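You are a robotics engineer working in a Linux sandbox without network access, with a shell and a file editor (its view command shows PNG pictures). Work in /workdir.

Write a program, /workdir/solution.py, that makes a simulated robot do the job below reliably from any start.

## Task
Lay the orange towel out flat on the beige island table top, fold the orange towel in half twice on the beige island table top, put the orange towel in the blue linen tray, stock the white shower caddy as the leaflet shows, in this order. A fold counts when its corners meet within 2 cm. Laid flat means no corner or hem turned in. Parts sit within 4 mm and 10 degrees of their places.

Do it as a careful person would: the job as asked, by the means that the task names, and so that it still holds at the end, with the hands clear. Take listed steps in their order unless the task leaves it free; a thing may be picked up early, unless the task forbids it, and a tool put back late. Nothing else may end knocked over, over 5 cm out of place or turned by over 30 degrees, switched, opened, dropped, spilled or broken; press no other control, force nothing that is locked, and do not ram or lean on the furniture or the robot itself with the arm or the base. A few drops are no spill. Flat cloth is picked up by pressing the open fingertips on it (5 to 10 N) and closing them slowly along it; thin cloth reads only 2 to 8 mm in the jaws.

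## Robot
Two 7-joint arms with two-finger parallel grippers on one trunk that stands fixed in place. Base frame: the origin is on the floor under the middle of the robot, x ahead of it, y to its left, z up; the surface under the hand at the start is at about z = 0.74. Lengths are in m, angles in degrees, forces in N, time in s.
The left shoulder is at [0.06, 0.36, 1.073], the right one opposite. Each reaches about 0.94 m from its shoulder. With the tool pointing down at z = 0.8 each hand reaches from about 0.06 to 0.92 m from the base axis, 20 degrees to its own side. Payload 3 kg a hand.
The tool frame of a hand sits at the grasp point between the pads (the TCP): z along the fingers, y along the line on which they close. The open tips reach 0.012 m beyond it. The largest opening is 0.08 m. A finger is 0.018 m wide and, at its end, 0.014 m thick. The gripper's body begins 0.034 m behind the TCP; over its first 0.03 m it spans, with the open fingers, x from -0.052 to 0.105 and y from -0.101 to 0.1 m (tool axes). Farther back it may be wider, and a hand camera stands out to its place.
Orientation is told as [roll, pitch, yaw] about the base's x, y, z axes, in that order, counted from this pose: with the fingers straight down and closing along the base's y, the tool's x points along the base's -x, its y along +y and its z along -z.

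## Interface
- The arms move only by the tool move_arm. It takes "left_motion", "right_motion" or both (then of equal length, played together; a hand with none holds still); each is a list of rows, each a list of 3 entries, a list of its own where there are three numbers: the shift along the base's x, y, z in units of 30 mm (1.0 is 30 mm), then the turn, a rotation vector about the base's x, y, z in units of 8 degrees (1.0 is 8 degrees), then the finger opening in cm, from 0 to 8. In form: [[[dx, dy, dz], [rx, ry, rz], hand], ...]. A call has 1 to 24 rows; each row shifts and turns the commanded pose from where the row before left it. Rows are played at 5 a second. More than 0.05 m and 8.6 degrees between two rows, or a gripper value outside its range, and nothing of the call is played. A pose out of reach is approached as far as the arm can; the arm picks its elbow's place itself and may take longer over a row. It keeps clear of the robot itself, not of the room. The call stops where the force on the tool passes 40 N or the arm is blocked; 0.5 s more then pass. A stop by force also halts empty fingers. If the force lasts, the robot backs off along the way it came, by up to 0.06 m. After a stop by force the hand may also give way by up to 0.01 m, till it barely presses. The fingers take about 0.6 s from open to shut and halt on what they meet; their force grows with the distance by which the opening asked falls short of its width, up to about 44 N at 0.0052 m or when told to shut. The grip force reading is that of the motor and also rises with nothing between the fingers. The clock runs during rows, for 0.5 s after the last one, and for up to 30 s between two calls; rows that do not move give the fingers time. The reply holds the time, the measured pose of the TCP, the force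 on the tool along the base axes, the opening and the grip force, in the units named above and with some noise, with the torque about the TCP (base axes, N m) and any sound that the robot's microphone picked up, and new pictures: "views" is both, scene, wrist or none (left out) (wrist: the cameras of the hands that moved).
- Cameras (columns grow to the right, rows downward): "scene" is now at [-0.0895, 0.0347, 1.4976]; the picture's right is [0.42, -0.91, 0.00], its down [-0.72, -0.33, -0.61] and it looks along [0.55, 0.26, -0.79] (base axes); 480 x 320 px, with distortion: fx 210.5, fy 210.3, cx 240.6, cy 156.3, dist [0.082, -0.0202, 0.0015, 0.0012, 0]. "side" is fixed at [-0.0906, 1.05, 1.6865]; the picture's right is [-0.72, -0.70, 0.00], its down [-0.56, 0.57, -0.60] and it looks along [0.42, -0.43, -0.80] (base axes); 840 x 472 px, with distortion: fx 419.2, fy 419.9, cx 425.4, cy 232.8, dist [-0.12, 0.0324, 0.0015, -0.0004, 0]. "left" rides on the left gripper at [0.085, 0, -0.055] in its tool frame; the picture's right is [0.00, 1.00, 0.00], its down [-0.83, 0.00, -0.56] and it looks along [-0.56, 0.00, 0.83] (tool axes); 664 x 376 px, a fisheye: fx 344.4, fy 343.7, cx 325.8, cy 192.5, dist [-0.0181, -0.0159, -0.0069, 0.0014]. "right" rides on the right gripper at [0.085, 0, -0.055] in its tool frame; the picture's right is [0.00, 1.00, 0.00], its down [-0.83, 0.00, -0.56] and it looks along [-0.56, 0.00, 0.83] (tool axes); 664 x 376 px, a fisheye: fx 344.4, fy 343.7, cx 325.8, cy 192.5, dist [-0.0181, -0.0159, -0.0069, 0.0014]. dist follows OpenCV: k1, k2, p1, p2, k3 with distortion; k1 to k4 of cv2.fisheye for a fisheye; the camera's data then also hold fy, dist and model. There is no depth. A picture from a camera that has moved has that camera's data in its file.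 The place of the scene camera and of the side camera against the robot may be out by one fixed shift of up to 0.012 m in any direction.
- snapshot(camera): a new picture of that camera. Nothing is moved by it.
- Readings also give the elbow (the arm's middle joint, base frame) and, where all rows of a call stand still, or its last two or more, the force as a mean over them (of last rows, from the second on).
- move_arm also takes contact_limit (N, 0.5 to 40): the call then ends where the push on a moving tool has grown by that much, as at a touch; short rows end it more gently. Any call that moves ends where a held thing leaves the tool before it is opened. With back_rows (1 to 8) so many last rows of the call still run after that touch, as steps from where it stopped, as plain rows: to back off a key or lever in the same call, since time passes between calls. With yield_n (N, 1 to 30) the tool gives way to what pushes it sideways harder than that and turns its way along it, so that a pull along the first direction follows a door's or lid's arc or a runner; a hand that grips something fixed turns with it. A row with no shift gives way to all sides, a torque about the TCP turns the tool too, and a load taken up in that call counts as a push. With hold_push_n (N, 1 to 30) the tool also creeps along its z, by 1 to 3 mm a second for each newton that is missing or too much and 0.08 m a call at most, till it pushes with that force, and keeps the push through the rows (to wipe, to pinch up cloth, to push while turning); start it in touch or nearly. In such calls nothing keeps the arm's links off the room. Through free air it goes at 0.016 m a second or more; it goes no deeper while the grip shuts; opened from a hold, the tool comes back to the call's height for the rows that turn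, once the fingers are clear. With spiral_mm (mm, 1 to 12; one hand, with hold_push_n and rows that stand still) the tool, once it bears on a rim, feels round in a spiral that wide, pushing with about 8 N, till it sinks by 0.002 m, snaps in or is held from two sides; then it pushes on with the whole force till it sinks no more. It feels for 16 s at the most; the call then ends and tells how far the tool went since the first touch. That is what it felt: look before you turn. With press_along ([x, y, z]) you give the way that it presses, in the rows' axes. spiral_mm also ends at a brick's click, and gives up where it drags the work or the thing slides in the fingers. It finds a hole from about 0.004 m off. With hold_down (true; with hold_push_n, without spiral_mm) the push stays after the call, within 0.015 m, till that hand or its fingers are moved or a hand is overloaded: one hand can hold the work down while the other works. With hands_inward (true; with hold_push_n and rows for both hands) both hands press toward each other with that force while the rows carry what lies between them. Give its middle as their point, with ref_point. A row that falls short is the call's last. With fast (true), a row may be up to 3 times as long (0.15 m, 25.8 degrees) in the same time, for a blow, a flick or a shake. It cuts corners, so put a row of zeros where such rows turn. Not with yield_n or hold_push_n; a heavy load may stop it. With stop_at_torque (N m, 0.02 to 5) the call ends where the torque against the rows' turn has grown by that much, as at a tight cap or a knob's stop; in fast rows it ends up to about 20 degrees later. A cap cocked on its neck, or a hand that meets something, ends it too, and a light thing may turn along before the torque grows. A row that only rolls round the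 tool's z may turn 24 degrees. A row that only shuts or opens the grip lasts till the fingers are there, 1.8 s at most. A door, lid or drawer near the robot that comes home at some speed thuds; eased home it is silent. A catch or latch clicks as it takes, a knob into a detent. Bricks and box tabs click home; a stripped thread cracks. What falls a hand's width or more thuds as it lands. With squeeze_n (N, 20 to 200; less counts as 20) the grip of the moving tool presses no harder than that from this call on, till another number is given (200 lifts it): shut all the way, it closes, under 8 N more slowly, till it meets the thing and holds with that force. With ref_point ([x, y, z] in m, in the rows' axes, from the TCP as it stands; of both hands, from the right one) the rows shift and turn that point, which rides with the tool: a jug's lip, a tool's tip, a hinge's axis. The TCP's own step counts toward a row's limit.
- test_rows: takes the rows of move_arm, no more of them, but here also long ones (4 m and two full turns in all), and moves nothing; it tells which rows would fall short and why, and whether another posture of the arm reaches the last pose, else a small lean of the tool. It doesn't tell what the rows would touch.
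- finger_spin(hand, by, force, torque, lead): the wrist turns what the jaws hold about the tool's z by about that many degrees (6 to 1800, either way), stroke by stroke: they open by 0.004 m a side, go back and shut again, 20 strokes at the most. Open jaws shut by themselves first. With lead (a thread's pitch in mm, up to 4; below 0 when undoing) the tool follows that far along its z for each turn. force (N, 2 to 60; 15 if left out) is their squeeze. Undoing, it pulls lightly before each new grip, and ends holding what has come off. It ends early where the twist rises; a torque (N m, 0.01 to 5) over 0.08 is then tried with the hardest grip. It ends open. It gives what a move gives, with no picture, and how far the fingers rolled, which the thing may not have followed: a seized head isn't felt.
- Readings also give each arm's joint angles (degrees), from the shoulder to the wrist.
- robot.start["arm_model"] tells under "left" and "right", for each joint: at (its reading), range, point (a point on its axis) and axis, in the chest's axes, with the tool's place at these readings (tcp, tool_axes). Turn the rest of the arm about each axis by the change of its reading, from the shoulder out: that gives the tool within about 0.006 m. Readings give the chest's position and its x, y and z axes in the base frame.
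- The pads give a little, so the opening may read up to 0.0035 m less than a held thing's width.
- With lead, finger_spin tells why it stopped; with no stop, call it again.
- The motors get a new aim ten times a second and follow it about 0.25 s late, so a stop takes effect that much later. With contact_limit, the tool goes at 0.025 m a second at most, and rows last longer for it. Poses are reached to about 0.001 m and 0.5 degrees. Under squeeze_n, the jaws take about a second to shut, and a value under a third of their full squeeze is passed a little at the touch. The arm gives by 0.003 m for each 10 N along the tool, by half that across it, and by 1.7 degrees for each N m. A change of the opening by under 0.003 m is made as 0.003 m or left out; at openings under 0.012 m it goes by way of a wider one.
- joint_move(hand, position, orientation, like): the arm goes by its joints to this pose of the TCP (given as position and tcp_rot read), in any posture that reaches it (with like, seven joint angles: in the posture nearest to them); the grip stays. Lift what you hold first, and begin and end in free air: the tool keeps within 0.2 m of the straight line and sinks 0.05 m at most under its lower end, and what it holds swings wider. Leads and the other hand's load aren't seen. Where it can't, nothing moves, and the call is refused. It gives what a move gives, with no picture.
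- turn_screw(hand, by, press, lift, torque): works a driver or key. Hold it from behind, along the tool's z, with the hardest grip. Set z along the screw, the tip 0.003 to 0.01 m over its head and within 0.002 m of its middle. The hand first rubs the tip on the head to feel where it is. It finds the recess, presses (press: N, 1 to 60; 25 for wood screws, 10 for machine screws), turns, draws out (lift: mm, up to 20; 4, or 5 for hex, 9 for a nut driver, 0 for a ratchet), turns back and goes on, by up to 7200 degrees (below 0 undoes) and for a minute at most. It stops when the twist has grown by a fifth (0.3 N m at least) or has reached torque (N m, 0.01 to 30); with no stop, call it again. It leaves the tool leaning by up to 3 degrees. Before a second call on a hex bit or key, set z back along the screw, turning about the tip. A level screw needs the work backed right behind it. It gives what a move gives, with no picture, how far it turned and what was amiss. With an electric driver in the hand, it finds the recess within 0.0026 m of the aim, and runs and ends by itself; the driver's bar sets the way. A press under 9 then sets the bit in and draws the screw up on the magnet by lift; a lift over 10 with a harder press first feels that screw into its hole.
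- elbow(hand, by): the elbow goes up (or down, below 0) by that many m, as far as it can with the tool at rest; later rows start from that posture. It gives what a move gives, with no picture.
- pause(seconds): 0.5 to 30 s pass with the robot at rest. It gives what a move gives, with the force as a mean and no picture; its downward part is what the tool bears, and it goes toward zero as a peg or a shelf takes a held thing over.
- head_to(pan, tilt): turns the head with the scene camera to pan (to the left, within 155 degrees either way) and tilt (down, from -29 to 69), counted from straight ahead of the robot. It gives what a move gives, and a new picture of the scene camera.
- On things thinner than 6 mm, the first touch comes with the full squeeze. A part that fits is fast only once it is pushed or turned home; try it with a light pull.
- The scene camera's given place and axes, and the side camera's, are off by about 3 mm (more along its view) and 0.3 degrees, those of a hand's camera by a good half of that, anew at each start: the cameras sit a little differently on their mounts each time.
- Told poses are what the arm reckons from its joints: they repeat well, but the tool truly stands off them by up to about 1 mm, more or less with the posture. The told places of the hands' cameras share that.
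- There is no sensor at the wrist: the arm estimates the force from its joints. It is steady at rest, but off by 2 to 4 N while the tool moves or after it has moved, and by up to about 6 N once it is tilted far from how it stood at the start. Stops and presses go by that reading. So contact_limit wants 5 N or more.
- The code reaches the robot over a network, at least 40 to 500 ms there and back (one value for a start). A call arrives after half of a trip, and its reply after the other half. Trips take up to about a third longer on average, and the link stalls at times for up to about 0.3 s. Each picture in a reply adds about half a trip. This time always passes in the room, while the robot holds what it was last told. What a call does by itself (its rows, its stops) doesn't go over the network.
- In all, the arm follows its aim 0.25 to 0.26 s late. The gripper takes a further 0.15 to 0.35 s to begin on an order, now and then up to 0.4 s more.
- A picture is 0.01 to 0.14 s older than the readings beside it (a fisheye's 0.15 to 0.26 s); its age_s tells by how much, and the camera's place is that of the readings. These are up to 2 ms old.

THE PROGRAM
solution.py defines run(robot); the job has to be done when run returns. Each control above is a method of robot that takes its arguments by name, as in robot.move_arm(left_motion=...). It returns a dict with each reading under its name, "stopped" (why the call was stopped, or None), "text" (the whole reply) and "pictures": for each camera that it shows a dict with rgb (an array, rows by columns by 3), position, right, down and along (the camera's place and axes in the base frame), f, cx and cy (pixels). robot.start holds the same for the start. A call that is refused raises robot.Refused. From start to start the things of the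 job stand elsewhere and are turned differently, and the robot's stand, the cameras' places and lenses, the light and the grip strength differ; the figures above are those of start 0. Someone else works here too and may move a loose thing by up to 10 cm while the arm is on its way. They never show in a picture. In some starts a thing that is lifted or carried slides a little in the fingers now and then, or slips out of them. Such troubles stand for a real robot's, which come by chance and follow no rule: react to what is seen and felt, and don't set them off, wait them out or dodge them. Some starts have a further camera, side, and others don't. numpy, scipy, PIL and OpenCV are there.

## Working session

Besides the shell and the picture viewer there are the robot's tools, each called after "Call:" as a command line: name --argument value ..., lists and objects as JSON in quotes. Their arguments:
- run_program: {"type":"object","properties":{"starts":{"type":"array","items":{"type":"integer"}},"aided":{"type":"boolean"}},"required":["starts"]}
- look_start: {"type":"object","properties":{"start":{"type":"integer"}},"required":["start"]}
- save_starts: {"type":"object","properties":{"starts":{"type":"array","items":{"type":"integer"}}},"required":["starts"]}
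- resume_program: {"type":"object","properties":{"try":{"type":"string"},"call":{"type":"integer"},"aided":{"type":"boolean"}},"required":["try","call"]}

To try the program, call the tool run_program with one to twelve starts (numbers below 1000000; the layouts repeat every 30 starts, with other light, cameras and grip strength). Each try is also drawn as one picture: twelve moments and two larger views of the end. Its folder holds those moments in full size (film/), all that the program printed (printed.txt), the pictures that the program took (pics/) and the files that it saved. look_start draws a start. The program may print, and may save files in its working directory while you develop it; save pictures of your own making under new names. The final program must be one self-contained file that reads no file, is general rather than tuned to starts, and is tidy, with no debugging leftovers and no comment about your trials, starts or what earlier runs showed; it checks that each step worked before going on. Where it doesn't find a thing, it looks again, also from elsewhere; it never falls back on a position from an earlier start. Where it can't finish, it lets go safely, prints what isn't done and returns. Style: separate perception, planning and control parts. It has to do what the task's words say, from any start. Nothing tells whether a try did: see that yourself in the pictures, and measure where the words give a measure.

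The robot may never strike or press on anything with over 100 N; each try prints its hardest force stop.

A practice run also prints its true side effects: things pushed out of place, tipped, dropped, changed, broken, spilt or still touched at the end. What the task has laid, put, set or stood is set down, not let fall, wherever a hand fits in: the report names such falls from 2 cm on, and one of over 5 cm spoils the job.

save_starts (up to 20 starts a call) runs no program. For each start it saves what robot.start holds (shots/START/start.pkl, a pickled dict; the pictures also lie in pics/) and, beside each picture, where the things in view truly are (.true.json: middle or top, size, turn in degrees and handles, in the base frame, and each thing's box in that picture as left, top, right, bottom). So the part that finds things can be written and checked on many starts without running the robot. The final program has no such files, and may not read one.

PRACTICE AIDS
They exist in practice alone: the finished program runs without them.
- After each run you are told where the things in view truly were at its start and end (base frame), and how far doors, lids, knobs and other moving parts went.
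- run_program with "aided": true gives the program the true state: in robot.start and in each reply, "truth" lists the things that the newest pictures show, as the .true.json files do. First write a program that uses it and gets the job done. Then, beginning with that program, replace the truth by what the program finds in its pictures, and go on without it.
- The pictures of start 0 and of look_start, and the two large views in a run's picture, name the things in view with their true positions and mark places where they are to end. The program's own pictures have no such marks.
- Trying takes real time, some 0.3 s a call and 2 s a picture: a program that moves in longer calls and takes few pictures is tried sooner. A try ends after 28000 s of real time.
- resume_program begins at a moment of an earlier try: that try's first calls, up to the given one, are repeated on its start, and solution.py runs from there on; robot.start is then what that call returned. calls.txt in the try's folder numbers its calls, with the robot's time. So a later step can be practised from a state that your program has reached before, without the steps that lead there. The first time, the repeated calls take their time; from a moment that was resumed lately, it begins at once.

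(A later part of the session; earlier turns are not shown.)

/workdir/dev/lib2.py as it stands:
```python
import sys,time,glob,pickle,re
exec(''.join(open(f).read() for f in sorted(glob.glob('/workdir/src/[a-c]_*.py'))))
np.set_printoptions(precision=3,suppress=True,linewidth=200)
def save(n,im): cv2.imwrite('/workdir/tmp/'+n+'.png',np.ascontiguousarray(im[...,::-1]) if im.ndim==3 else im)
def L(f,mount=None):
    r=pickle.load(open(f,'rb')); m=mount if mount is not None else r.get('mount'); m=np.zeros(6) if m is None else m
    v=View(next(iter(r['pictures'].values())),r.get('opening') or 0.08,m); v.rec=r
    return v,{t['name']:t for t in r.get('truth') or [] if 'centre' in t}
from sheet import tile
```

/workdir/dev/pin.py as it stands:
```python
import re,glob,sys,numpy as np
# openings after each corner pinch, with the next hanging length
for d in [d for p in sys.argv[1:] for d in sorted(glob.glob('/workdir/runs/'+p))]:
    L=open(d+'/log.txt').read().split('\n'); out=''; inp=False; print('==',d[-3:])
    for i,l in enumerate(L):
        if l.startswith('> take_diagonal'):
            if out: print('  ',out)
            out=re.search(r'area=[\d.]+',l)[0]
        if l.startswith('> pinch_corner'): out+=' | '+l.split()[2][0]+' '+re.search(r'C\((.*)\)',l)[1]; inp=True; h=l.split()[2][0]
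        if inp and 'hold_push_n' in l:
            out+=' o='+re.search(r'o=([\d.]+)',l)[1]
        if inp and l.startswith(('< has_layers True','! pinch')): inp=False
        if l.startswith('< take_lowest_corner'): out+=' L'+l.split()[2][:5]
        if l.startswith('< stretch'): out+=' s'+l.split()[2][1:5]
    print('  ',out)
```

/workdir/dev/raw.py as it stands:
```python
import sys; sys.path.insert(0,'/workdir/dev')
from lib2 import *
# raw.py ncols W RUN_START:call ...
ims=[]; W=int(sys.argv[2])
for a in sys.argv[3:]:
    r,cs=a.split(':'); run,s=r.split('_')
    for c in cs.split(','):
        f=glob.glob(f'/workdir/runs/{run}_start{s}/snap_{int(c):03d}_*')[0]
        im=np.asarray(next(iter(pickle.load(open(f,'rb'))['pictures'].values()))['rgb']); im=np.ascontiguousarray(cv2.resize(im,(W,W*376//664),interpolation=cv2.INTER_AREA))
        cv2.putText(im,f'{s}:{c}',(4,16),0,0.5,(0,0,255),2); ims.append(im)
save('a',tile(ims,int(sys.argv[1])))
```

Call:
run_program --starts '[300,304,306,309,310,312,315,316,318,320,322,327]' --aided true

```text
start 300: the program ran to its end; ended at 481 s after 243 calls; force stops 0; side effects: sc towel is still touched; picture: runs/075_start300/film.png
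truly, at the start (base frame, m): orange towel middle [0.525, 0.354, 0.763], its own corners [[0.516, 0.32, 0.742], [0.643, 0.255, 0.752], [0.636, 0.3, 0.773], [0.398, 0.368, 0.743]], 24% lying open; beige island table top top [0.674, 0.485, 0.74], turned -90.0 degrees; blue linen tray top [0.49, 0.015, 0.744], turned -90.0 degrees; green shampoo bottle middle [0.498, 0.566, 0.797], turned -45.0 degrees; blue shower gel bottle middle [0.416, 0.884, 0.757], turned -179.0 degrees; orange lotion bottle middle [0.384, 0.648, 0.797], turned -7.0 degrees; purple deodorant bottle middle [0.331, 0.735, 0.787], turned 111.0 degrees; pink soap bar middle [0.354, 0.837, 0.769], turned -70.0 degrees; yellow nail brush middle [0.326, 0.61, 0.773], turned -104.0 degrees; blue linen tray middle [0.49, 0.015, 0.757], turned -90.0 degrees
truly, at the end (base frame, m): orange towel middle [0.438, 0.42, 0.826], its own corners [[0.44, 0.347, 0.743], [0.357, 0.322, 0.744], [0.507, 0.326, 0.851], [0.499, 0.319, 0.863]], 15% lying open; beige island table top top [0.674, 0.485, 0.74], turned -90.0 degrees; blue linen tray top [0.49, 0.015, 0.744], turned -90.0 degrees; green shampoo bottle middle [0.498, 0.566, 0.797], turned -45.0 degrees; blue shower gel bottle middle [0.416, 0.884, 0.757], turned -179.0 degrees; orange lotion bottle middle [0.384, 0.648, 0.797], turned -7.0 degrees; purple deodorant bottle middle [0.331, 0.735, 0.787], turned 111.0 degrees; pink soap bar middle [0.354, 0.837, 0.769], turned -70.0 degrees; yellow nail brush middle [0.326, 0.61, 0.773], turned -104.0 degrees; shower stock board middle [0.475, 0.685, 0.745], turned -90.0 degrees; white shower caddy middle [0.561, 0.7, 0.767], turned -90.0 degrees; blue linen tray middle [0.49, 0.015, 0.757], turned -90.0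 degrees; caddy leaflet middle [0.9, 0.507, 0.873], turned -83.0 degrees

start 304: the program ran to its end; ended at 480 s after 256 calls; force stops 0; side effects: none; picture: runs/075_start304/film.png
truly, at the start (base frame, m): orange towel middle [0.525, 0.404, 0.763], its own corners [[0.516, 0.37, 0.742], [0.643, 0.305, 0.752], [0.636, 0.35, 0.773], [0.398, 0.418, 0.743]], 24% lying open; beige island table top top [0.674, 0.535, 0.74], turned -90.0 degrees; blue linen tray top [0.49, 0.065, 0.744], turned -90.0 degrees; green shampoo bottle middle [0.462, 0.766, 0.797], turned 119.0 degrees; blue shower gel bottle middle [0.435, 0.852, 0.797], turned -100.0 degrees; orange lotion bottle middle [0.336, 0.657, 0.797], turned -77.0 degrees; purple deodorant bottle middle [0.5, 0.616, 0.787], turned 29.0 degrees; pink soap bar middle [0.44, 0.675, 0.773], turned -173.0 degrees; yellow nail brush middle [0.35, 0.744, 0.773], turned -84.0 degrees; blue linen tray middle [0.49, 0.065, 0.757], turned -90.0 degrees; shower stock board middle [0.475, 0.735, 0.745], turned -90.0 degrees; white shower caddy middle [0.561, 0.75, 0.767], turned -90.0 degrees
truly, at the end (base frame, m): orange towel middle [0.449, 0.331, 0.752], its own corners [[0.38, 0.221, 0.75], [0.382, 0.21, 0.743], [0.398, 0.215, 0.743], [0.392, 0.215, 0.762]], 28% lying open; beige island table top top [0.674, 0.535, 0.74], turned -90.0 degrees; blue linen tray top [0.49, 0.065, 0.744], turned -90.0 degrees; green shampoo bottle middle [0.462, 0.766, 0.797], turned 119.0 degrees; blue shower gel bottle middle [0.435, 0.852, 0.797], turned -100.0 degrees; orange lotion bottle middle [0.336, 0.657, 0.797], turned -77.0 degrees; purple deodorant bottle middle [0.5, 0.616, 0.787],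 turned 29.0 degrees; pink soap bar middle [0.44, 0.675, 0.773], turned -173.0 degrees; yellow nail brush middle [0.35, 0.744, 0.773], turned -84.0 degrees; blue linen tray middle [0.49, 0.065, 0.757], turned -90.0 degrees; shower stock board middle [0.475, 0.735, 0.745], turned -90.0 degrees; white shower caddy middle [0.561, 0.75, 0.767], turned -90.0 degrees

start 306: the program ran to its end; ended at 377 s after 190 calls; force stops 0; side effects: none; picture: runs/075_start306/film.png
truly, at the start (base frame, m): orange towel middle [0.525, 0.354, 0.763], its own corners [[0.516, 0.32, 0.742], [0.643, 0.255, 0.752], [0.636, 0.3, 0.773], [0.398, 0.368, 0.743]], 24% lying open; beige island table top top [0.674, 0.485, 0.74], turned -90.0 degrees; blue linen tray top [0.49, 0.015, 0.744], turned -90.0 degrees; green shampoo bottle middle [0.443, 0.562, 0.797], turned -111.0 degrees; blue shower gel bottle middle [0.462, 0.744, 0.797], turned 25.0 degrees; orange lotion bottle middle [0.477, 0.682, 0.797], turned -159.0 degrees; purple deodorant bottle middle [0.385, 0.606, 0.787], turned 9.0 degrees; pink soap bar middle [0.336, 0.734, 0.773], turned 149.0 degrees; yellow nail brush middle [0.449, 0.622, 0.773], turned 12.0 degrees; shower stock board middle [0.475, 0.685, 0.745], turned -90.0 degrees; white shower caddy middle [0.561, 0.7, 0.767], turned -90.0 degrees; blue linen tray middle [0.49, 0.015, 0.757], turned -90.0 degrees
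truly, at the end (base frame, m): orange towel middle [0.487, 0.005, 0.756], its own corners [[0.596, -0.07, 0.755], [0.597, -0.07, 0.749], [0.586, -0.063, 0.747], [0.605, -0.055, 0.766]], 27% lying open; beige island table top top [0.674, 0.485, 0.74], turned -90.0 degrees; blue linen tray top [0.49, 0.015, 0.744], turned -90.0 degrees; green shampoo bottle middle [0.443, 0.562, 0.797], turned -111.0 degrees; blue shower gel bottle middle [0.462, 0.744, 0.797], turned 25.0 degrees; orange lotion bottle middle [0.477, 0.682, 0.797], turned -159.0 degrees; purple deodorant bottle middle [0.385, 0.606, 0.787], turned 9.0 degrees; pink soap bar middle [0.336, 0.734, 0.773], turned 149.0 degrees; yellow nail brush middle [0.449, 0.622, 0.773], turned 12.0 degrees; shower stock board middle [0.475, 0.685, 0.745], turned -90.0 degrees; white shower caddy middle [0.561, 0.7, 0.767], turned -90.0 degrees; blue linen tray middle [0.49, 0.015, 0.757], turned -90.0 degrees

start 309: the program ran to its end; ended at 481 s after 251 calls; force stops 0; side effects: sc towel is still touched; picture: runs/075_start309/film.png
truly, at the start (base frame, m): orange towel middle [0.525, 0.354, 0.763], its own corners [[0.516, 0.32, 0.742], [0.643, 0.255, 0.752], [0.636, 0.3, 0.773], [0.398, 0.368, 0.743]], 24% lying open; beige island table top top [0.674, 0.485, 0.74], turned -90.0 degrees; blue linen tray top [0.49, 0.015, 0.744], turned -90.0 degrees; green shampoo bottle middle [0.402, 0.56, 0.797], turned -127.0 degrees; blue shower gel bottle middle [0.458, 0.748, 0.797], turned -146.0 degrees; orange lotion bottle middle [0.524, 0.557, 0.797], turned 98.0 degrees; purple deodorant bottle middle [0.43, 0.685, 0.787], turned 18.0 degrees; pink soap bar middle [0.367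, 0.8, 0.773], turned -93.0 degrees; yellow nail brush middle [0.379, 0.633, 0.773], turned -162.0 degrees; shower stock board middle [0.475, 0.685, 0.745], turned -90.0 degrees; blue linen tray middle [0.49, 0.015, 0.757], turned -90.0 degrees; white shower caddy middle [0.561, 0.7, 0.767], turned -90.0 degrees
truly, at the end (base frame, m): orange towel middle [0.439, 0.304, 0.736], its own corners [[0.672, 0.421, 0.767], [0.645, 0.16, 0.756], [0.264, 0.163, 0.668], [0.268, 0.459, 0.675]], 77% lying open; beige island table top top [0.674, 0.485, 0.74], turned -90.0 degrees; blue linen tray top [0.49, 0.015, 0.744], turned -90.0 degrees; green shampoo bottle middle [0.402, 0.56, 0.797], turned -127.0 degrees; blue shower gel bottle middle [0.458, 0.748, 0.797], turned -146.0 degrees; orange lotion bottle middle [0.524, 0.557, 0.797], turned 98.0 degrees; purple deodorant bottle middle [0.43, 0.685, 0.787], turned 18.0 degrees; pink soap bar middle [0.367, 0.8, 0.773], turned -93.0 degrees; yellow nail brush middle [0.379, 0.633, 0.773], turned -162.0 degrees; blue linen tray middle [0.49, 0.015, 0.757], turned -90.0 degrees; caddy leaflet middle [0.894, 0.496, 0.873], turned -101.0 degrees; white shower caddy middle [0.561, 0.7, 0.767], turned -90.0 degrees; shower stock board middle [0.475, 0.685, 0.745], turned -90.0 degrees

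start 310: the program ran to its end; ended at 420 s after 231 calls; force stops 0; side effects: none; picture: runs/075_start310/film.png
truly, at the start (base frame, m): orange towel middle [0.625, 0.304, 0.763], its own corners [[0.616, 0.27, 0.742], [0.743, 0.205, 0.752], [0.736, 0.25, 0.773], [0.498, 0.318, 0.743]], 24% lying open; beige island table top top [0.774, 0.435, 0.74], turned -90.0 degrees; blue linen tray top [0.59, -0.035, 0.744], turned -90.0 degrees; green shampoo bottle middle [0.628, 0.509, 0.797], turned 13.0 degrees; blue shower gel bottle middle [0.527, 0.764, 0.797], turned 76.0 degrees; orange lotion bottle middle [0.475, 0.615, 0.797], turned 151.0 degrees; purple deodorant bottle middle [0.535, 0.553, 0.787], turned 34.0 degrees; pink soap bar middle [0.451, 0.717, 0.773], turned -15.0 degrees; yellow nail brush middle [0.427, 0.548, 0.773], turned -139.0 degrees; blue linen tray middle [0.59, -0.035, 0.757], turned -90.0 degrees; shower stock board middle [0.575, 0.635, 0.745], turned -90.0 degrees; white shower caddy middle [0.661, 0.65, 0.767], turned -90.0 degrees
truly, at the end (base frame, m): orange towel middle [0.585, -0.048, 0.756], its own corners [[0.694, -0.123, 0.757], [0.695, -0.119, 0.749], [0.692, -0.11, 0.747], [0.705, -0.107, 0.766]], 27% lying open; beige island table top top [0.774, 0.435, 0.74], turned -90.0 degrees; blue linen tray top [0.59, -0.035, 0.744], turned -90.0 degrees; green shampoo bottle middle [0.628, 0.509, 0.797], turned 13.0 degrees; blue shower gel bottle middle [0.527, 0.764, 0.797], turned 76.0 degrees; orange lotion bottle middle [0.475, 0.615, 0.797], turned 151.0 degrees; purple deodorant bottle middle [0.535, 0.553, 0.787], turned 34.0 degrees; pink soap bar middle [0.451, 0.717, 0.773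], turned -15.0 degrees; yellow nail brush middle [0.427, 0.548, 0.773], turned -139.0 degrees; shower stock board middle [0.575, 0.635, 0.745], turned -90.0 degrees; white shower caddy middle [0.661, 0.65, 0.767], turned -90.0 degrees; blue linen tray middle [0.59, -0.035, 0.757], turned -90.0 degrees

start 312: the program ran to its end; ended at 162 s after 96 calls; force stops 10, the hardest at 46 N; side effects: sc towel is still touched; picture: runs/075_start312/film.png
truly, at the start (base frame, m): orange towel middle [0.525, 0.354, 0.763], its own corners [[0.516, 0.32, 0.742], [0.643, 0.255, 0.752], [0.636, 0.3, 0.773], [0.398, 0.368, 0.743]], 24% lying open; beige island table top top [0.674, 0.485, 0.74], turned -90.0 degrees; blue linen tray top [0.49, 0.015, 0.744], turned -90.0 degrees; green shampoo bottle middle [0.463, 0.575, 0.797], turned 26.0 degrees; blue shower gel bottle middle [0.407, 0.805, 0.797], turned 135.0 degrees; orange lotion bottle middle [0.409, 0.719, 0.797], turned 89.0 degrees; purple deodorant bottle middle [0.47, 0.665, 0.787], turned -30.0 degrees; pink soap bar middle [0.288, 0.803, 0.751], turned 86.0 degrees; yellow nail brush middle [0.352, 0.594, 0.773], turned -143.0 degrees; shower stock board middle [0.475, 0.685, 0.745], turned -90.0 degrees; white shower caddy middle [0.561, 0.7, 0.767], turned -90.0 degrees; blue linen tray middle [0.49, 0.015, 0.757], turned -90.0 degrees
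truly, at the end (base frame, m): orange towel middle [0.52, 0.358, 1.19], its own corners [[0.541, 0.44, 1.095], [0.527, 0.418, 1.121], [0.458, 0.446, 1.196], [0.573, 0.252, 1.2]], 15% lying open; beige island table top top [0.674, 0.485, 0.74], turned -90.0 degrees; blue linen tray top [0.49, 0.015, 0.744], turned -90.0 degrees; green shampoo bottle middle [0.463, 0.575, 0.797], turned 26.0 degrees; blue shower gel bottle middle [0.407, 0.805, 0.797], turned 135.0 degrees; orange lotion bottle middle [0.409, 0.719, 0.797], turned 89.0 degrees; purple deodorant bottle middle [0.47, 0.665, 0.787], turned -30.0 degrees; pink soap bar middle [0.288, 0.803, 0.751], turned 86.0 degrees; yellow nail brush middle [0.352, 0.594, 0.773], turned -143.0 degrees

start 315: the program ran to its end; ended at 483 s after 254 calls; force stops 1, the hardest at 40 N; side effects: sc towel is still touched; picture: runs/075_start315/film.png
truly, at the start (base frame, m): orange towel middle [0.525, 0.354, 0.763], its own corners [[0.516, 0.32, 0.742], [0.643, 0.255, 0.752], [0.636, 0.3, 0.773], [0.398, 0.368, 0.743]], 24% lying open; beige island table top top [0.674, 0.485, 0.74], turned -90.0 degrees; blue linen tray top [0.49, 0.015, 0.744], turned -90.0 degrees; green shampoo bottle middle [0.431, 0.609, 0.797], turned -112.0 degrees; blue shower gel bottle middle [0.441, 0.811, 0.797], turned 52.0 degrees; orange lotion bottle middle [0.445, 0.72, 0.797], turned -118.0 degrees; purple deodorant bottle middle [0.537, 0.564, 0.787], turned 123.0 degrees; pink soap bar middle [0.334, 0.787, 0.773], turned 175.0 degrees; yellow nail brush middle [0.365, 0.673, 0.773], turned -90.0 degrees; blue linen tray middle [0.49, 0.015, 0.757], turned -90.0 degrees; shower stock board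 middle [0.475, 0.685, 0.745], turned -90.0 degrees; caddy leaflet middle [0.886, 0.38, 0.873], turned -72.0 degrees; white shower caddy middle [0.561, 0.7, 0.767], turned -90.0 degrees
truly, at the end (base frame, m): orange towel middle [0.441, 0.325, 1.058], its own corners [[0.429, 0.213, 1.185], [0.485, 0.223, 1.156], [0.443, 0.375, 0.801], [0.388, 0.41, 0.853]], 15% lying open; beige island table top top [0.674, 0.485, 0.74], turned -90.0 degrees; blue linen tray top [0.49, 0.015, 0.744], turned -90.0 degrees; green shampoo bottle middle [0.431, 0.609, 0.797], turned -112.0 degrees; blue shower gel bottle middle [0.441, 0.811, 0.797], turned 52.0 degrees; orange lotion bottle middle [0.445, 0.72, 0.797], turned -118.0 degrees; purple deodorant bottle middle [0.537, 0.564, 0.787], turned 123.0 degrees; pink soap bar middle [0.334, 0.787, 0.773], turned 175.0 degrees; yellow nail brush middle [0.365, 0.673, 0.773], turned -90.0 degrees

start 316: the program ran to its end; ended at 484 s after 269 calls; force stops 5, the hardest at 40 N; side effects: sc towel is still touched; picture: runs/075_start316/film.png
truly, at the start (base frame, m): orange towel middle [0.525, 0.355, 0.763], its own corners [[0.516, 0.32, 0.742], [0.643, 0.256, 0.752], [0.635, 0.3, 0.773], [0.398, 0.368, 0.743]], 24% lying open; beige island table top top [0.674, 0.485, 0.74], turned -90.0 degrees; blue linen tray top [0.49, 0.015, 0.744], turned -90.0 degrees; green shampoo bottle middle [0.432, 0.558, 0.797], turned 152.0 degrees; blue shower gel bottle middle [0.465, 0.805, 0.797], turned -69.0 degrees; orange lotion bottle middle [0.46, 0.71, 0.797], turned -121.0 degrees; purple deodorant bottle middle [0.507, 0.565, 0.787], turned -83.0 degrees; pink soap bar middle [0.346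, 0.766, 0.773], turned 95.0 degrees; yellow nail brush middle [0.381, 0.655, 0.773], turned 15.0 degrees; blue linen tray middle [0.49, 0.015, 0.757], turned -90.0 degrees; shower stock board middle [0.475, 0.685, 0.745], turned -90.0 degrees; white shower caddy middle [0.561, 0.7, 0.767], turned -90.0 degrees
truly, at the end (base frame, m): orange towel middle [0.443, 0.23, 1.021], its own corners [[0.448, 0.056, 0.91], [0.42, 0.278, 0.757], [0.474, 0.197, 1.005], [0.441, 0.251, 1.234]], 9% lying open; beige island table top top [0.674, 0.485, 0.74], turned -90.0 degrees; blue linen tray top [0.49, 0.015, 0.744], turned -90.0 degrees; green shampoo bottle middle [0.432, 0.558, 0.797], turned 152.0 degrees; blue shower gel bottle middle [0.465, 0.805, 0.797], turned -69.0 degrees; orange lotion bottle middle [0.46, 0.71, 0.797], turned -121.0 degrees; purple deodorant bottle middle [0.507, 0.565, 0.787], turned -83.0 degrees; pink soap bar middle [0.346, 0.766, 0.773], turned 95.0 degrees; yellow nail brush middle [0.381, 0.655, 0.773], turned 15.0 degrees

start 318: the program ran to its end; ended at 483 s after 210 calls; force stops 0; side effects: sc towel is still touched; picture: runs/075_start318/film.png
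truly, at the start (base frame, m): orange towel middle [0.575, 0.305, 0.763], its own corners [[0.566, 0.27, 0.742], [0.693, 0.206, 0.752], [0.685, 0.25, 0.773], [0.448, 0.318, 0.743]], 24% lying open; beige island table top top [0.724, 0.435, 0.74], turned -90.0 degrees; blue linen tray top [0.54, -0.035, 0.744], turned -90.0 degrees; green shampoo bottle middle [0.493, 0.507, 0.797], turned -105.0 degrees; blue shower gel bottle middle [0.421, 0.631, 0.797], turned -79.0 degrees; orange lotion bottle middle [0.484, 0.601, 0.797], turned 26.0 degrees; purple deodorant bottle middle [0.38, 0.556, 0.787], turned 13.0 degrees; pink soap bar middle [0.377, 0.696, 0.773], turned -47.0 degrees; yellow nail brush middle [0.398, 0.805, 0.75], turned 46.0 degrees; shower stock board middle [0.525, 0.635, 0.745], turned -90.0 degrees; white shower caddy middle [0.611, 0.65, 0.767], turned -90.0 degrees; blue linen tray middle [0.54, -0.035, 0.757], turned -90.0 degrees
truly, at the end (base frame, m): orange towel middle [0.489, 0.311, 0.788], its own corners [[0.471, 0.269, 0.743], [0.492, 0.437, 0.896], [0.494, 0.463, 0.909], [0.502, 0.298, 0.743]], 25% lying open; beige island table top top [0.724, 0.435, 0.74], turned -90.0 degrees; blue linen tray top [0.54, -0.035, 0.744], turned -90.0 degrees; green shampoo bottle middle [0.493, 0.507, 0.797], turned -105.0 degrees; blue shower gel bottle middle [0.421, 0.631, 0.797], turned -79.0 degrees; orange lotion bottle middle [0.484, 0.601, 0.797], turned 26.0 degrees; purple deodorant bottle middle [0.38, 0.556, 0.787], turned 13.0 degrees; pink soap bar middle [0.377, 0.696, 0.773], turned -47.0 degrees; yellow nail brush middle [0.398, 0.805, 0.75], turned 46.0 degrees; shower stock board middle [0.525, 0.635, 0.745], turned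 -90.0 degrees; white shower caddy middle [0.611, 0.65, 0.767], turned -90.0 degrees; blue linen tray middle [0.54, -0.035, 0.757], turned -90.0 degrees

start 320: the program ran to its end; ended at 482 s after 232 calls; force stops 0; side effects: none; picture: runs/075_start320/film.png
truly, at the start (base frame, m): orange towel middle [0.575, 0.304, 0.763], its own corners [[0.566, 0.27, 0.742], [0.693, 0.205, 0.752], [0.686, 0.25, 0.773], [0.448, 0.318, 0.743]], 24% lying open; beige island table top top [0.724, 0.435, 0.74], turned -90.0 degrees; blue linen tray top [0.54, -0.035, 0.744], turned -90.0 degrees; green shampoo bottle middle [0.463, 0.539, 0.797], turned 169.0 degrees; blue shower gel bottle middle [0.429, 0.683, 0.797], turned 109.0 degrees; orange lotion bottle middle [0.524, 0.545, 0.797], turned -7.0 degrees; purple deodorant bottle middle [0.449, 0.621, 0.787], turned 4.0 degrees; pink soap bar middle [0.379, 0.756, 0.773], turned 137.0 degrees; yellow nail brush middle [0.378, 0.605, 0.773], turned -34.0 degrees; blue linen tray middle [0.54, -0.035, 0.757], turned -90.0 degrees; shower stock board middle [0.525, 0.635, 0.745], turned -90.0 degrees; white shower caddy middle [0.611, 0.65, 0.767], turned -90.0 degrees
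truly, at the end (base frame, m): orange towel middle [0.551, 0.252, 0.746], its own corners [[0.441, 0.401, 0.743], [0.441, 0.103, 0.746], [0.44, 0.101, 0.752], [0.438, 0.4, 0.752]], 51% lying open; beige island table top top [0.724, 0.435, 0.74], turned -90.0 degrees; blue linen tray top [0.54, -0.035, 0.744], turned -90.0 degrees; green shampoo bottle middle [0.463, 0.539, 0.797], turned 169.0 degrees; blue shower gel bottle middle [0.429, 0.683, 0.797], turned 109.0 degrees; orange lotion bottle middle [0.524, 0.545, 0.797], turned -7.0 degrees; purple deodorant bottle middle [0.449, 0.621, 0.787], turned 4.0 degrees; pink soap bar middle [0.379, 0.756, 0.773], turned 137.0 degrees; yellow nail brush middle [0.378, 0.605, 0.773], turned -34.0 degrees; blue linen tray middle [0.54, -0.035, 0.757], turned -90.0 degrees; white shower caddy middle [0.611, 0.65, 0.767], turned -90.0 degrees; caddy leaflet middle [0.96, 0.551, 0.873], turned -97.0 degrees; shower stock board middle [0.525, 0.635, 0.745], turned -90.0 degrees

start 322: the program ran to its end; ended at 480 s after 234 calls; force stops 0; side effects: sc towel is still touched; picture: runs/075_start322/film.png
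truly, at the start (base frame, m): orange towel middle [0.675, 0.004, 0.763], its own corners [[0.666, -0.03, 0.742], [0.793, -0.095, 0.752], [0.786, -0.05, 0.773], [0.548, 0.018, 0.743]], 24% lying open; beige island table top top [0.824, 0.135, 0.74], turned -90.0 degrees; blue linen tray top [0.64, -0.335, 0.744], turned -90.0 degrees; green shampoo bottle middle [0.639, 0.207, 0.797], turned -10.0 degrees; blue shower gel bottle middle [0.543, 0.457, 0.797], turned -114.0 degrees; orange lotion bottle middle [0.568, 0.338, 0.797], turned -61.0 degrees; purple deodorant bottle middle [0.621, 0.361, 0.787], turned 174.0 degrees; pink soap bar middle [0.463, 0.47, 0.77], turned 148.0 degrees; yellow nail brush middle [0.504, 0.281, 0.773], turned -173.0 degrees; shower stock board middle [0.625, 0.335, 0.745], turned -90.0 degrees; white shower caddy middle [0.711, 0.35, 0.767], turned -90.0 degrees
truly, at the end (base frame, m): orange towel middle [0.733, -0.078, 1.06], its own corners [[0.745, -0.128, 0.89], [0.724, -0.379, 0.988], [0.723, 0.074, 0.961], [0.733, 0.203, 1.205]], 13% lying open; beige island table top top [0.824, 0.135, 0.74], turned -90.0 degrees; blue linen tray top [0.64, -0.335, 0.744], turned -90.0 degrees; green shampoo bottle middle [0.639, 0.207, 0.797], turned -10.0 degrees; blue shower gel bottle middle [0.543, 0.457, 0.797], turned -114.0 degrees; orange lotion bottle middle [0.568, 0.338, 0.797], turned -61.0 degrees; purple deodorant bottle middle [0.621, 0.361, 0.787], turned 174.0 degrees; pink soap bar middle [0.463, 0.47, 0.77], turned 148.0 degrees; yellow nail brush middle [0.504, 0.281, 0.773], turned -173.0 degrees; blue linen tray middle [0.64, -0.335, 0.757], turned -90.0 degrees

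start 327: the program ran to its end; ended at 484 s after 238 calls; force stops 0; side effects: sc towel is still touched; picture: runs/075_start327/film.png
truly, at the start (base frame, m): orange towel middle [0.675, 0.005, 0.763], its own corners [[0.666, -0.03, 0.742], [0.793, -0.094, 0.752], [0.786, -0.05, 0.773], [0.548, 0.018, 0.743]], 24% lying open; beige island table top top [0.824, 0.135, 0.74], turned -90.0 degrees; blue linen tray top [0.64, -0.335, 0.744], turned -90.0 degrees; green shampoo bottle middle [0.62, 0.229, 0.797], turned -59.0 degrees; blue shower gel bottle middle [0.565, 0.411, 0.797], turned -61.0 degrees; orange lotion bottle middle [0.596, 0.311, 0.797], turned 179.0 degrees; purple deodorant bottle middle [0.504, 0.21, 0.787], turned 96.0 degrees; pink soap bar middle [0.622, 0.488, 0.769], turned 65.0 degrees; yellow nail brush middle [0.437, 0.312, 0.75], turned 53.0 degrees; shower stock board middle [0.625, 0.335, 0.745], turned -90.0 degrees; white shower caddy middle [0.711, 0.35, 0.767], turned -90.0 degrees; blue linen tray middle [0.64, -0.335, 0.757], turned -90.0 degrees
truly, at the end (base frame, m): orange towel middle [0.593, 0.065, 1.067], its own corners [[0.579, 0.086, 0.801], [0.511, 0.068, 0.906], [0.583, -0.001, 1.329], [0.558, 0.035, 1.083]], 9% lying open; beige island table top top [0.824, 0.135, 0.74], turned -90.0 degrees; blue linen tray top [0.64, -0.335, 0.744], turned -90.0 degrees; green shampoo bottle middle [0.62, 0.229, 0.797], turned -59.0 degrees; blue shower gel bottle middle [0.565, 0.411, 0.797], turned -61.0 degrees; orange lotion bottle middle [0.596, 0.311, 0.797], turned 179.0 degrees; purple deodorant bottle middle [0.504, 0.21, 0.787], turned 96.0 degrees; pink soap bar middle [0.622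, 0.488, 0.769], turned 65.0 degrees; yellow nail brush middle [0.437, 0.312, 0.75], turned 53.0 degrees; shower stock board middle [0.625, 0.335, 0.745], turned -90.0 degrees; white shower caddy middle [0.711, 0.35, 0.767], turned -90.0 degrees
```

```bash
cd /workdir; python dev/rounds.py '075*'; grep -h END runs/075*/log.txt | tr '\n' ' '
```

```text
== 300
  33 [16 open=0.24] diag l [30] ! the right hand cannot get at the corner
  75 [43 open=0.2] diag l.43 r.53 hem s.514 draw s.222 -> [116] open=0.79
  242 [123 open=0.72] diag r.53 hem s.554 draw s.223 -> [186] open=1.0
== 304
  31 [16 open=0.24] diag l [30] ! the trailing corner does not show
  70 [38 open=0.21] diag l.41 r.53 hem s.538 [84] ! the corner next to the held one does not sho
  173 [96 open=0.3] diag l.25 r.49 hem s.476 [144] ! the corner next to the held one does not sho
  284 [156 open=0.27] diag l.53 hem s.545 draw s.217 -> [218] open=1.0
== 306
  32 [16 open=0.24] diag l [30] ! the trailing corner does not show
  73 [38 open=0.2] diag l.39 r.45 l.53 hem s.563 draw s.219 -> [130] open=1.0
== 309
  30 [16 open=0.24] diag l [30] ! the right hand cannot get at the corner
  70 [43 open=0.2] diag l.25 r.40 l.53 hem s.563 draw s.233 -> [144] open=0.98
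== 310
  29 [16 open=0.24] diag l [30] ! the right hand cannot get at the corner
  68 [43 open=0.19] diag l.25 r.31 [74] ! the right hand fell short of its goal
  156 [91 open=0.29] diag l.32 r.52 hem s.547 draw s.228 -> [171] open=1.0
== 312
  31 [16 open=0.24] diag l [30] ! the trailing corner does not show
  94 [38 open=0.2] diag l [38] ! the left hand lost what it held
  117 [63 open=0.24] diag l.25 [77] ! stopped in row 10 (left hand): the force on 
== 315
  34 [16 open=0.24] diag l.51 hem s.526 draw s.214 -> [79] open=1.0
  261 [126 open=0.27] diag l [140] ! the right hand cannot get at the corner
  301 [153 open=0.21] diag l.28 r.33 l.53 hem s.550 [216] ! the left hand fell short of its goal
== 316
  29 [16 open=0.24] diag l.50 hem s.534 draw s.228 -> [72] open=1.0
  224 [115 open=0.28] diag l [129] ! the fingers did not get hold of the cloth
  290 [152 open=0.17] diag l.25 r.25 l.32 [200] ! the towel does not come to hang by a corner
  414 [220 open=0.2] diag l [234] ! the right hand cannot get at the corner
== 318
  37 [16 open=0.24] diag l.51 hem s.532 draw s.244 -> [72] open=1.0
  154 [72 open=1.0] corn s.230 corn draw s.232 -> [116] open=1.0
== 320
  34 [16 open=0.24] diag l.53 hem s.550 draw s.219 -> [72] open=1.0
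  238 [115 open=0.26] diag r.53 hem s.541 draw s.221 -> [173] open=0.98
  343 [173 open=0.98] corn s.251 corn draw s.235 -> [221] open=0.98
== 322
  40 [17 open=0.24] diag l.46 r.50 hem s.502 [64] ! the corner next to the held one does not sho
  155 [73 open=0.28] diag l.25 r.51 hem s.503 draw s.218 -> [150] open=0.59
  336 [157 open=0.56] diag r.52 hem s.537 [186] ! the corner next to the held one does not sho
== 327
  40 [17 open=0.24] diag l.50 hem s.500 draw s.228 -> [82] open=0.63
  189 [89 open=0.6] diag r.53 hem s.545 [118] ! the corner next to the held one does not sho
  269 [127 open=0.31] diag r.38 l.51 hem s.519 [174] ! the corner next to the held one does not sho
  388 [183 open=0.26] diag l [197] ! the right hand cannot get at the corner
END 480.5 real=1752 END 480.1 real=1691 END 376.1 real=1395 END 481.0 real=1728 END 420.0 real=1642 END 161.5 real=648 END 482.7 real=1732 END 483.8 real=1768 END 481.2 real=1621 END 482.1 real=1713 END 480.3 real=1663 END 483.2 real=1807 
```

```bash
cd /workdir; sed -i 's/> take_diagonal/> take_hold/' dev/pin.py; python dev/pin.py '075*' | sed 's/\[ */[/g; s/  */ /g; s/0\.0\([0-9][0-9][0-9]\)/.\1/g; s/ 0\././g; s/\[0\././g'; grep -h -E '^Begin' runs/075*/log.txt
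```

```text
== 300
 area=0.239 | l .514.339] 0 inf o=0.009 | r .358.342] 84 20
 area=0.184 | l .563.329] -178 46 o=.106 | r .388.302] 45 18 o=0.008 L0.432 | l .487.325] -82 7 o=0.007 L0.532 s.514 | l .582.196] -176 11 o=.086 s.222
 area=0.785 | r .338.319] -48 3 o=.051 | l .413.319] -95 53 o=0.007 L0.532 s.554 | l .522.212] -169 8 o=0.008 s.223
 area=0.311 | l .396.343] 0 inf o=0.009 | r .5.317] 117 12 o=.086 L0.250
== 304
 area=0.237 | l .513.389] 0 inf o=.108
 area=0.195 | l .563.397] -169 10 o=.083 | r .458.327] 67 52 o=0.004 L0.419 | l .441.315] -71 11 o=.036 L0.532 s.538
 area=0.290 | l .436.363] 0 inf o=0.014 | r .403.265] 41 18 o=.061 L0.252 | l .409.327] -68 14 o=.086 L0.498 s.476
 area=0.248 | l .468.303] 94 2 o=.068 | r .465.317] 105 5 o=.036 L0.532 s.545 | l .55.263] -169 12 o=.065 s.217
== 306
 area=0.236 | l .512.339] 0 inf o=.104
 area=0.187 | l .561.319] 178 19 o=.087 | r .529.269] 141 17 o=.075 L0.394 | l .457.326] -101 13 o=.064 L0.455 | r .437.248] 70 4 o=.064 L0.532 s.563 | l .545.218] -171 6 o=.052 s.219
== 309
 area=0.237 | l .512.338] 0 inf o=.121 | r .381.362] 60 10
 area=0.187 | l .398.41 ] -76 21 o=.079 | r .474.203] 121 28 o=.083 L0.250 | l .436.324] -84 5 o=.074 L0.400 | r .479.245] 108 3 o=.076 L0.532 s.563 | l .56.226] -170 8 o=.068 s.233
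 area=0.512 | l .473.312] 0 inf o=.103 | r .492.306] 134 18 o=.121 L0.250 | l .405.311] -84 6 o=.047 L0.401 | r .444.257] 71 5 o=.079 L0.532 s.556 | l .552.215] -171 9 o=.086 s.217
== 310
 area=0.238 | l .614.289] 0 inf o=.102 | r .562.303] 111 90
 area=0.185 | l .521.353] -85 15 o=.078 | r .578.176] 127 19 o=.053 L0.250 | l .552.34 ] -92 3 o=.062 L0.310
 area=0.290 | l .664.242] 0 inf o=0.008 | r .551.184] 88 6 o=0.008 L0.323 | l .482.264] -54 9 o=.072 L0.522 s.547 | l .68.161] -175 8 o=.074 s.228
== 312
 area=0.234 | l .511.338] 0 inf o=.092
 area=0.187 | l .474.417] -88 9 o=0.0 o=.541 o=0.0 o=.578 o=0.004
 area=0.224 | l .396.323] 0 inf o=.125 | r .453.329] 78 21 o=.079 L0.250
== 315
 area=0.238 | l .644.256] 146 1 o=.082 | r .41.279] 57 26 o=.076 L0.514 s.526 | l .564.21 ] -174 7 o=.063 s.214
 area=0.266 | l .425.281] 0 inf o=0.009 | r .379.253] 57 10
 area=0.202 | l .348.365] -29 14 o=.107 | r .359.194] 64 9 o=.086 L0.288 | l .469.346] -118 6 o=0.005 L0.334 | r .404.257] 56 15 o=0.005 L0.532 s.550 | l .559.216] -172 9 o=.059
 area=0.458 | l .432.296] 0 inf o=.042 | r .527.303] 144 16 o=.143 L0.461
== 316
 area=0.234 | l .642.257] 145 1 o=.042 | r .429.277] 74 31 o=.076 L0.505 s.534 | l .564.223] -170 15 o=.076 s.228
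 area=0.273 | l .424.281] 0 inf o=0.008 | r .412.232] 68 38 o=0.012 o=.554 o=.103 o=.485 o=.613 o=.095
 area=0.167 | l .346.358] -31 27 o=.111 | r .5.227] 143 13 o=.103 L0.255 | l .402.364] -66 42 o=.141 L0.250 | r .33.216] 47 52 o=.073 L0.323
 area=0.189 | l .44.328] 0 inf o=.086 | r .417.28 ] 72 25
 area=0.214 | l .552.416] -140 35 o=.057 | r .408.215] 64 8 o=.086 L0.353
== 318
 area=0.236 | l .693.205] 146 6 o=.044 | r .457.242] 53 28 o=.041 L0.512 s.532 | l .643.18 ] -172 10 o=.082 s.244 s.230 s.232
 area=0.274 | l .472.233] 0 inf o=.085 | r .584.201] 136 24 o=.088 L0.250 | l .498.354] -79 6 o=.071 L0.327 | r .495.13 ] 97 4
== 320
 area=0.236 | l .692.205] 145 4 o=.062 | r .456.251] 65 26 o=.076 L0.532 s.550 | l .609.179] -165 11 o=.054 s.219 | r .445.128] 43 0 o=.044 | l .439.256] -81 12 o=.042 L0.532 s.541 | l .618.165] -168 6 o=.084 s.221 s.251 s.235
== 322
 area=0.240 | l .794 -0.093] 146 1 o=0.006 | r .537 -0.156] 83 11 o=.081 L0.460 | l .685 -0.057] -89 20 o=.062 L0.503 s.502
 area=0.279 | l .672 -0.074] 0 inf o=0.013 | r .626 -0.065] 129 16 o=0.0 o=.551 o=.047 L0.250 | l .645 -0.051] -61 9 o=.073 L0.517 s.503 | l .692 -0.118] -162 8 o=.047 s.218
 area=0.565 | r .473 -0.087] -19 3 o=.075 | l .676 -0.038] -93 10 o=.039 L0.529 s.537
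 area=0.312 | l .614 -0.059] 0 inf o=.039 | r .574 -0.129] 82 17 o=.044 L0.393 | l .534 -0.051] -49 6 o=.047 L0.532 s.550
== 327
 area=0.240 | l .793 -0.093] 146 2 o=.061 | r .537 -0.097] 123 9 o=.068 L0.508 s.500 | l .738 -0.148] -167 4 o=.044 s.228
 area=0.609 | r .48 -0.094] -10 5 o=.041 | l .63 -0.052] -84 3 o=.071 L0.532 s.545
 area=0.301 | r .814 -0.095] 173 6 o=.099 | l .596 -0.024] -114 3 o=.082 L0.382 | r .682 -0.053] 139 9 o=.071 L0.515 s.519
 area=0.250 | l .624.036] 0 inf o=.167 | r .592 -0.01 ] 64 7
 area=0.231 | l .629 -0.104] 166 6 o=.095 | r .53 -0.072] 61 6 o=.071 L0.464
Beginning again with the towel: a layer of the towel slipped out of the fingers
Beginning again with the towel: the layers do not meet: the towel measures [0.314 0.255] m
Beginning again with the towel: forced
Beginning again with the towel: forced
Beginning again with the towel: forced
Beginning again with the towel: forced
```

```bash
cd /workdir; python dev/raw.py 4 420 075_304:84,144 075_322:64,186 075_327:118,174 075_300:30 075_304:30 075_315:140 075_316:129 075_318:72 075_320:173,221 075_322:150 075_327:82 075_300:116
```

```text
(no output)
```

View /workdir/tmp/a.png

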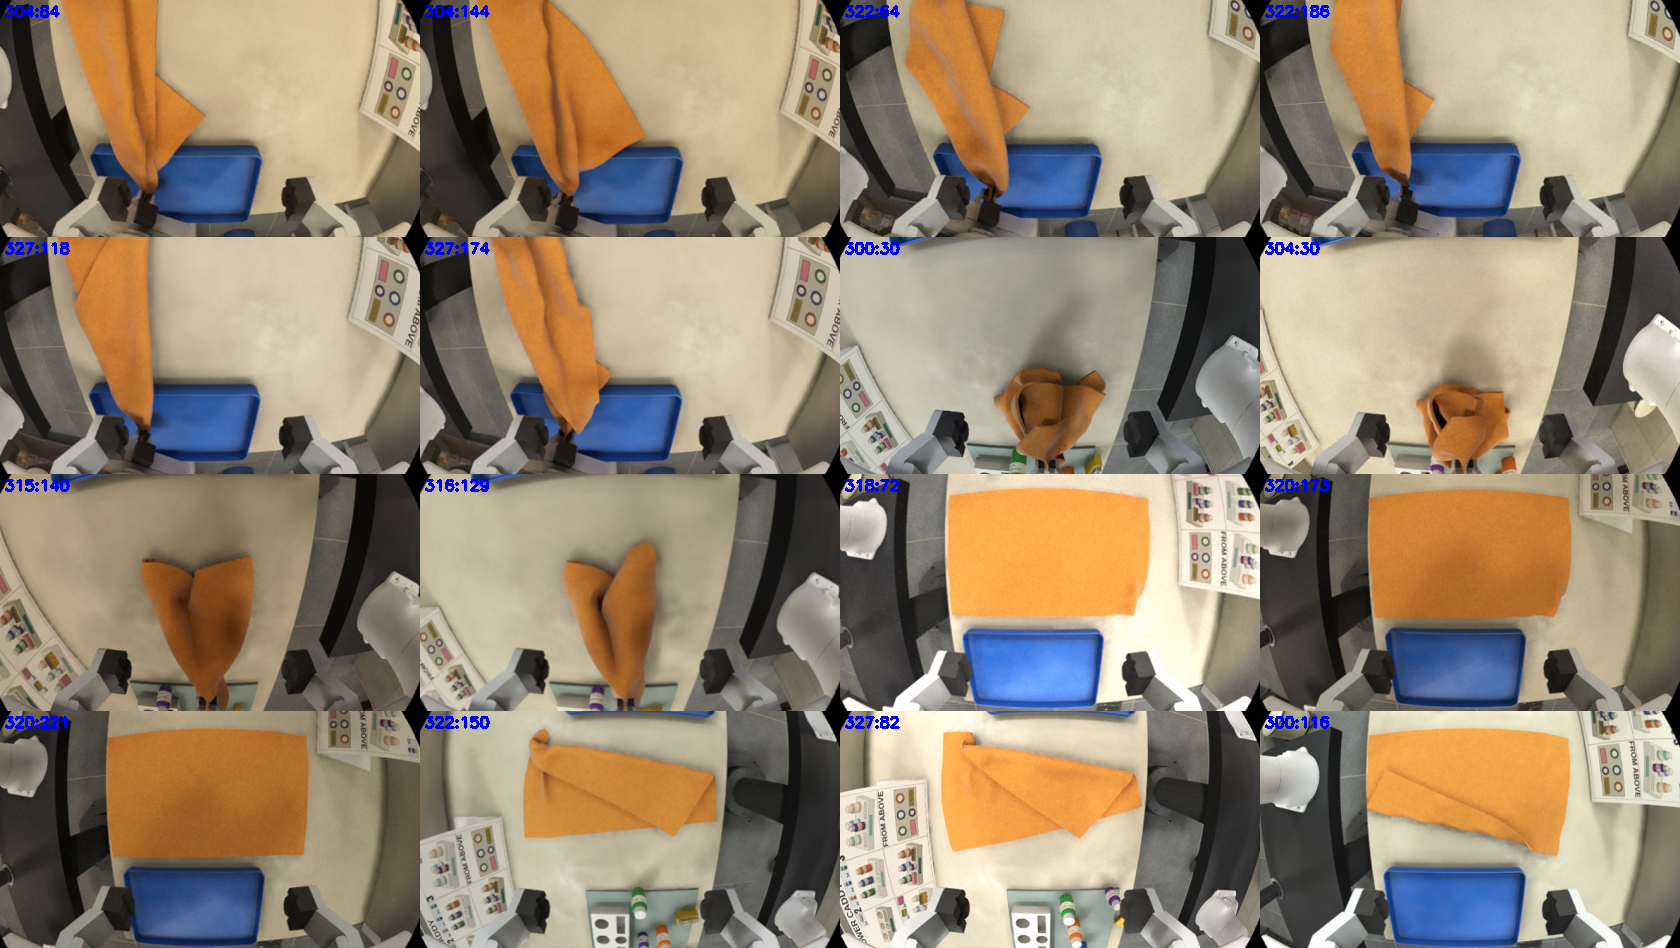

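```bash
cd /workdir; f(){ sed -E 's/ F\[[^]]*\]//g; s/real=[0-9]+//' | cut -c1-250; }; grep -n -B7 -m1 'passed its limit' runs/075_start312/log.txt | f; grep -A8 -m1 'passed its limit' runs/075_start312/log.txt | tail -8 | f; for s in 075_start310 075_start315 074_start286; do echo == $s; grep -B4 -m1 'fell short' runs/$s/log.txt | f; done; cat runs/075_start312/calls.txt | sed -n 80,88p | cut -c1-250
```

```text
152-  83 t=139 m  r: [0.4604, 0.3623, 0.7838] [-0.1, -25.1, 117.4] o=0.0551 j=[38, 79, 41, 50, -22, 48, -59] 
153-  84 t=141 m {'contact_limit': 12} r: [0.4599, 0.363, 0.7601] [-0.2, -24.8, 118.2] o=0.0548 j=[40, 83, 40, 45, -22, 49, -61] 
154-  85 t=144 m {'hold_push_n': 8} r: [0.4604, 0.3634, 0.7602] [0.0, -24.9, 117.9] o=0.0079 j=[40, 83, 40, 44, -21, 49, -61] 
155-> has_layers [right] 1 0.0012 
156-< has_layers True
157-< take_lowest_corner 0.2500
158-  86 t=146 m  l: [0.4418, 0.4447, 0.901] [-0.1, 0.1, -90.3] o=0.0083 j=[39, -13, -55, 157, -20, 32, -88] r: [0.4595, 0.3624, 0.8768] [0.3, -24.7, 117.8] o=0.0076 j=[36, 69, 42, 55, -20, 53, -57] 
159:  87 t=149 m  l: [0.4412, 0.4297, 1.2616] [-0.1, -1.9, -92.2] o=0.0083 j=[34, -37, -31, 119, -16, 93, -85] r: [0.4337, 0.266, 1.2594] [-7.1, -14.1, 92.2] o=0.0073 j=[35, 30, 38, 58, -19, 81, -24] stopped in row 10 (left hand): the force on the to
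! take_diagonal: stopped in row 10 (left hand): the force on the tool passed its limit at 45 N (the readings are from after the stop); the commanded pose is now the measured one
Laying the towel flat, once more: stopped in row 10 (left hand): the force on the tool passed its limit at 45 N (the readings are from after the stop); the commanded pose is now the measured one
> gather 
  88 t=150 m  l: [0.5106, 0.3901, 1.2545] [0.1, -1.9, -91.8] o=0.0083 j=[38, -24, -34, 112, -11, 88, -85] r: [0.5015, 0.2264, 1.255] [-8.5, -12.6, 92.1] o=0.0073 j=[31, 32, 36, 56, -19, 82, -30] stopped in row 5 (right hand): the force on the tool pa
! gather: stopped in row 5 (right hand): the force on the tool passed its limit at 43 N (the readings are from after the stop); the commanded pose is now the measured one
Laying the towel flat, once more: stopped in row 5 (right hand): the force on the tool passed its limit at 43 N (the readings are from after the stop); the commanded pose is now the measured one
> gather 
  89 t=152 m  l: [0.5313, 0.3804, 1.2463] [0.2, -1.3, -92.1] o=0.0083 j=[38, -20, -34, 110, -10, 86, -86] r: [0.5219, 0.2174, 1.2491] [-8.7, -12.1, 91.8] o=0.0073 j=[31, 33, 35, 54, -19, 82, -32] stopped in row 4 (right hand): the force on the tool p
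== 075_start310
  81 t=127 m  l: [0.5419, 0.3018, 1.2711] [0.1, -0.2, -90.0] o=0.0061 j=[29, -13, -19, 103, -4, 90, -80] r: [0.5415, 0.1013, 1.2698] [-1.4, -1.3, 90.1] o=0.0043 j=[46, 25, -3, 54, 1, 98, -47] 
  82 t=128 m  r: [0.5418, 0.1011, 1.2697] [-1.4, -1.7, 90.1] o=0.08 j=[45, 25, -3, 55, 1, 98, -47] 
  83 t=130 m  r: [0.542, 0.1008, 1.3067] [-1.4, -1.7, 90.1] o=0.08 j=[44, 38, -3, 27, 2, 113, -47] 
    TEXT right hand out of reach, approached as far as the arm can: row 2 (row 2: the arm is stretched; short by 0.013 m and 0.0 degrees)
! take_diagonal: the right hand fell short of its goal
== 075_start315
> has_layers [left] 1 0.0012 
< has_layers True
  222 t=419 m  l: [0.5244, 0.2133, 0.8083] [0.1, -0.4, -169.3] o=0.0057 j=[42, 21, -22, 138, 20, 23, -167] r: [0.4408, 0.0321, 0.8642] [0.0, 0.2, 67.6] o=0.0048 j=[98, 30, -51, 126, 36, 40, -46] 
    TEXT left hand out of reach, approached as far as the arm can: row 3 (row 3: the arm would meet the other arm; short by 0.016 m and 6.0 degrees)
! take_short_hem: the left hand fell short of its goal
== 074_start286
> has_layers [left] 1 0.0012 
< has_layers True
  167 t=305 m  l: [0.5147, 0.225, 0.8117] [-0.1, 0.0, -170.6] o=0.0042 j=[54, 22, -33, 140, 29, 24, -175] r: [0.4425, 0.0322, 0.8622] [0.1, -0.3, 66.7] o=0.0068 j=[88, 26, -42, 127, 29, 37, -41] 
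    TEXT left hand out of reach, approached as far as the arm can: row 3 (row 3: the arm would meet the other arm; short by 0.011 m and 4.0 degrees)
! take_short_hem: the left hand fell short of its goal
80 134.1 s test_rows
81 134.4 s test_rows
82 137.8 s move_arm
83 138.7 s move_arm
84 140.6 s move_arm
85 144.3 s move_arm
86 145.8 s move_arm
87 148.7 s move_arm
88 150.3 s move_arm
```

```bash
cd /workdir; for r in 060 061 062 063 064 065 072; do python dev/rounds.py "$r*" 2>/dev/null | awk '/^==/{s=$2; n=0; next} {n++; if(n==1) print "'$r'", s, s%30, $0}' ; done | grep 'open=0.24' | sed 's/\[[0-9]* open=0.24\]//' | cut -c1-100
```

```text
062 210 0   12  diag l.51 hem s.541 draw s.217 -> [65] open=1.0
062 214 4   12  diag l.52 [23] ! the right hand lost what it held
062 216 6   12  diag l.53 hem s.545 draw s.221 -> [65] open=1.0
062 219 9   14  diag l.51 hem s.550 draw s.219 -> [72] open=0.99
062 220 10   13  diag l.51 hem s.542 draw s.229 -> [72] open=1.0
062 222 12   14  diag l.53 hem s.548 draw s.231 -> [65] open=1.0
062 225 15   12  diag l.51 hem s.542 draw s.221 -> [69] open=0.98
062 226 16   14  diag l.53 hem s.552 draw s.226 -> [65] open=0.99
062 228 18   12  diag l.51 hem s.545 draw s.223 -> [65] open=1.0
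062 231 21   9  diag l.50 hem s.534 draw s.224 -> [69] open=0.99
062 232 22   14  diag l [11] ! the left hand lost what it held
062 239 29   14  diag l.50 hem s.525 draw s.218 -> [81] open=1.0
072 241 1   199  diag l.52 hem s.550 draw s.213 -> [166] open=0.99
072 242 2   119  diag l.51 hem s.538 draw s.226 -> [132] open=0.98
072 244 4   53  diag l.52 hem s.540 draw s.228 -> [100] open=1.0
072 247 7   164  diag l.50 hem s.544 draw s.231 -> [161] open=0.76
072 248 8   54  diag l.51 hem s.541 draw s.237 -> [95] open=0.97
072 250 10   53  diag l.52 hem s.538 draw s.222 -> [95] open=1.0
072 253 13   142  diag l.51 hem s.545 draw s.319 [121] ! the hands do not hold the two ends of a sho
072 261 21   48  diag l.51 hem s.529 draw s.208 -> [90] open=0.99
072 263 23   110  diag l.53 hem s.560 draw s.234 -> [141] open=1.0
072 266 26   106  diag l.48 hem [97] ! the right hand lost what it held
072 268 28   122  diag l.53 hem s.544 draw s.237 -> [137] open=0.97
```

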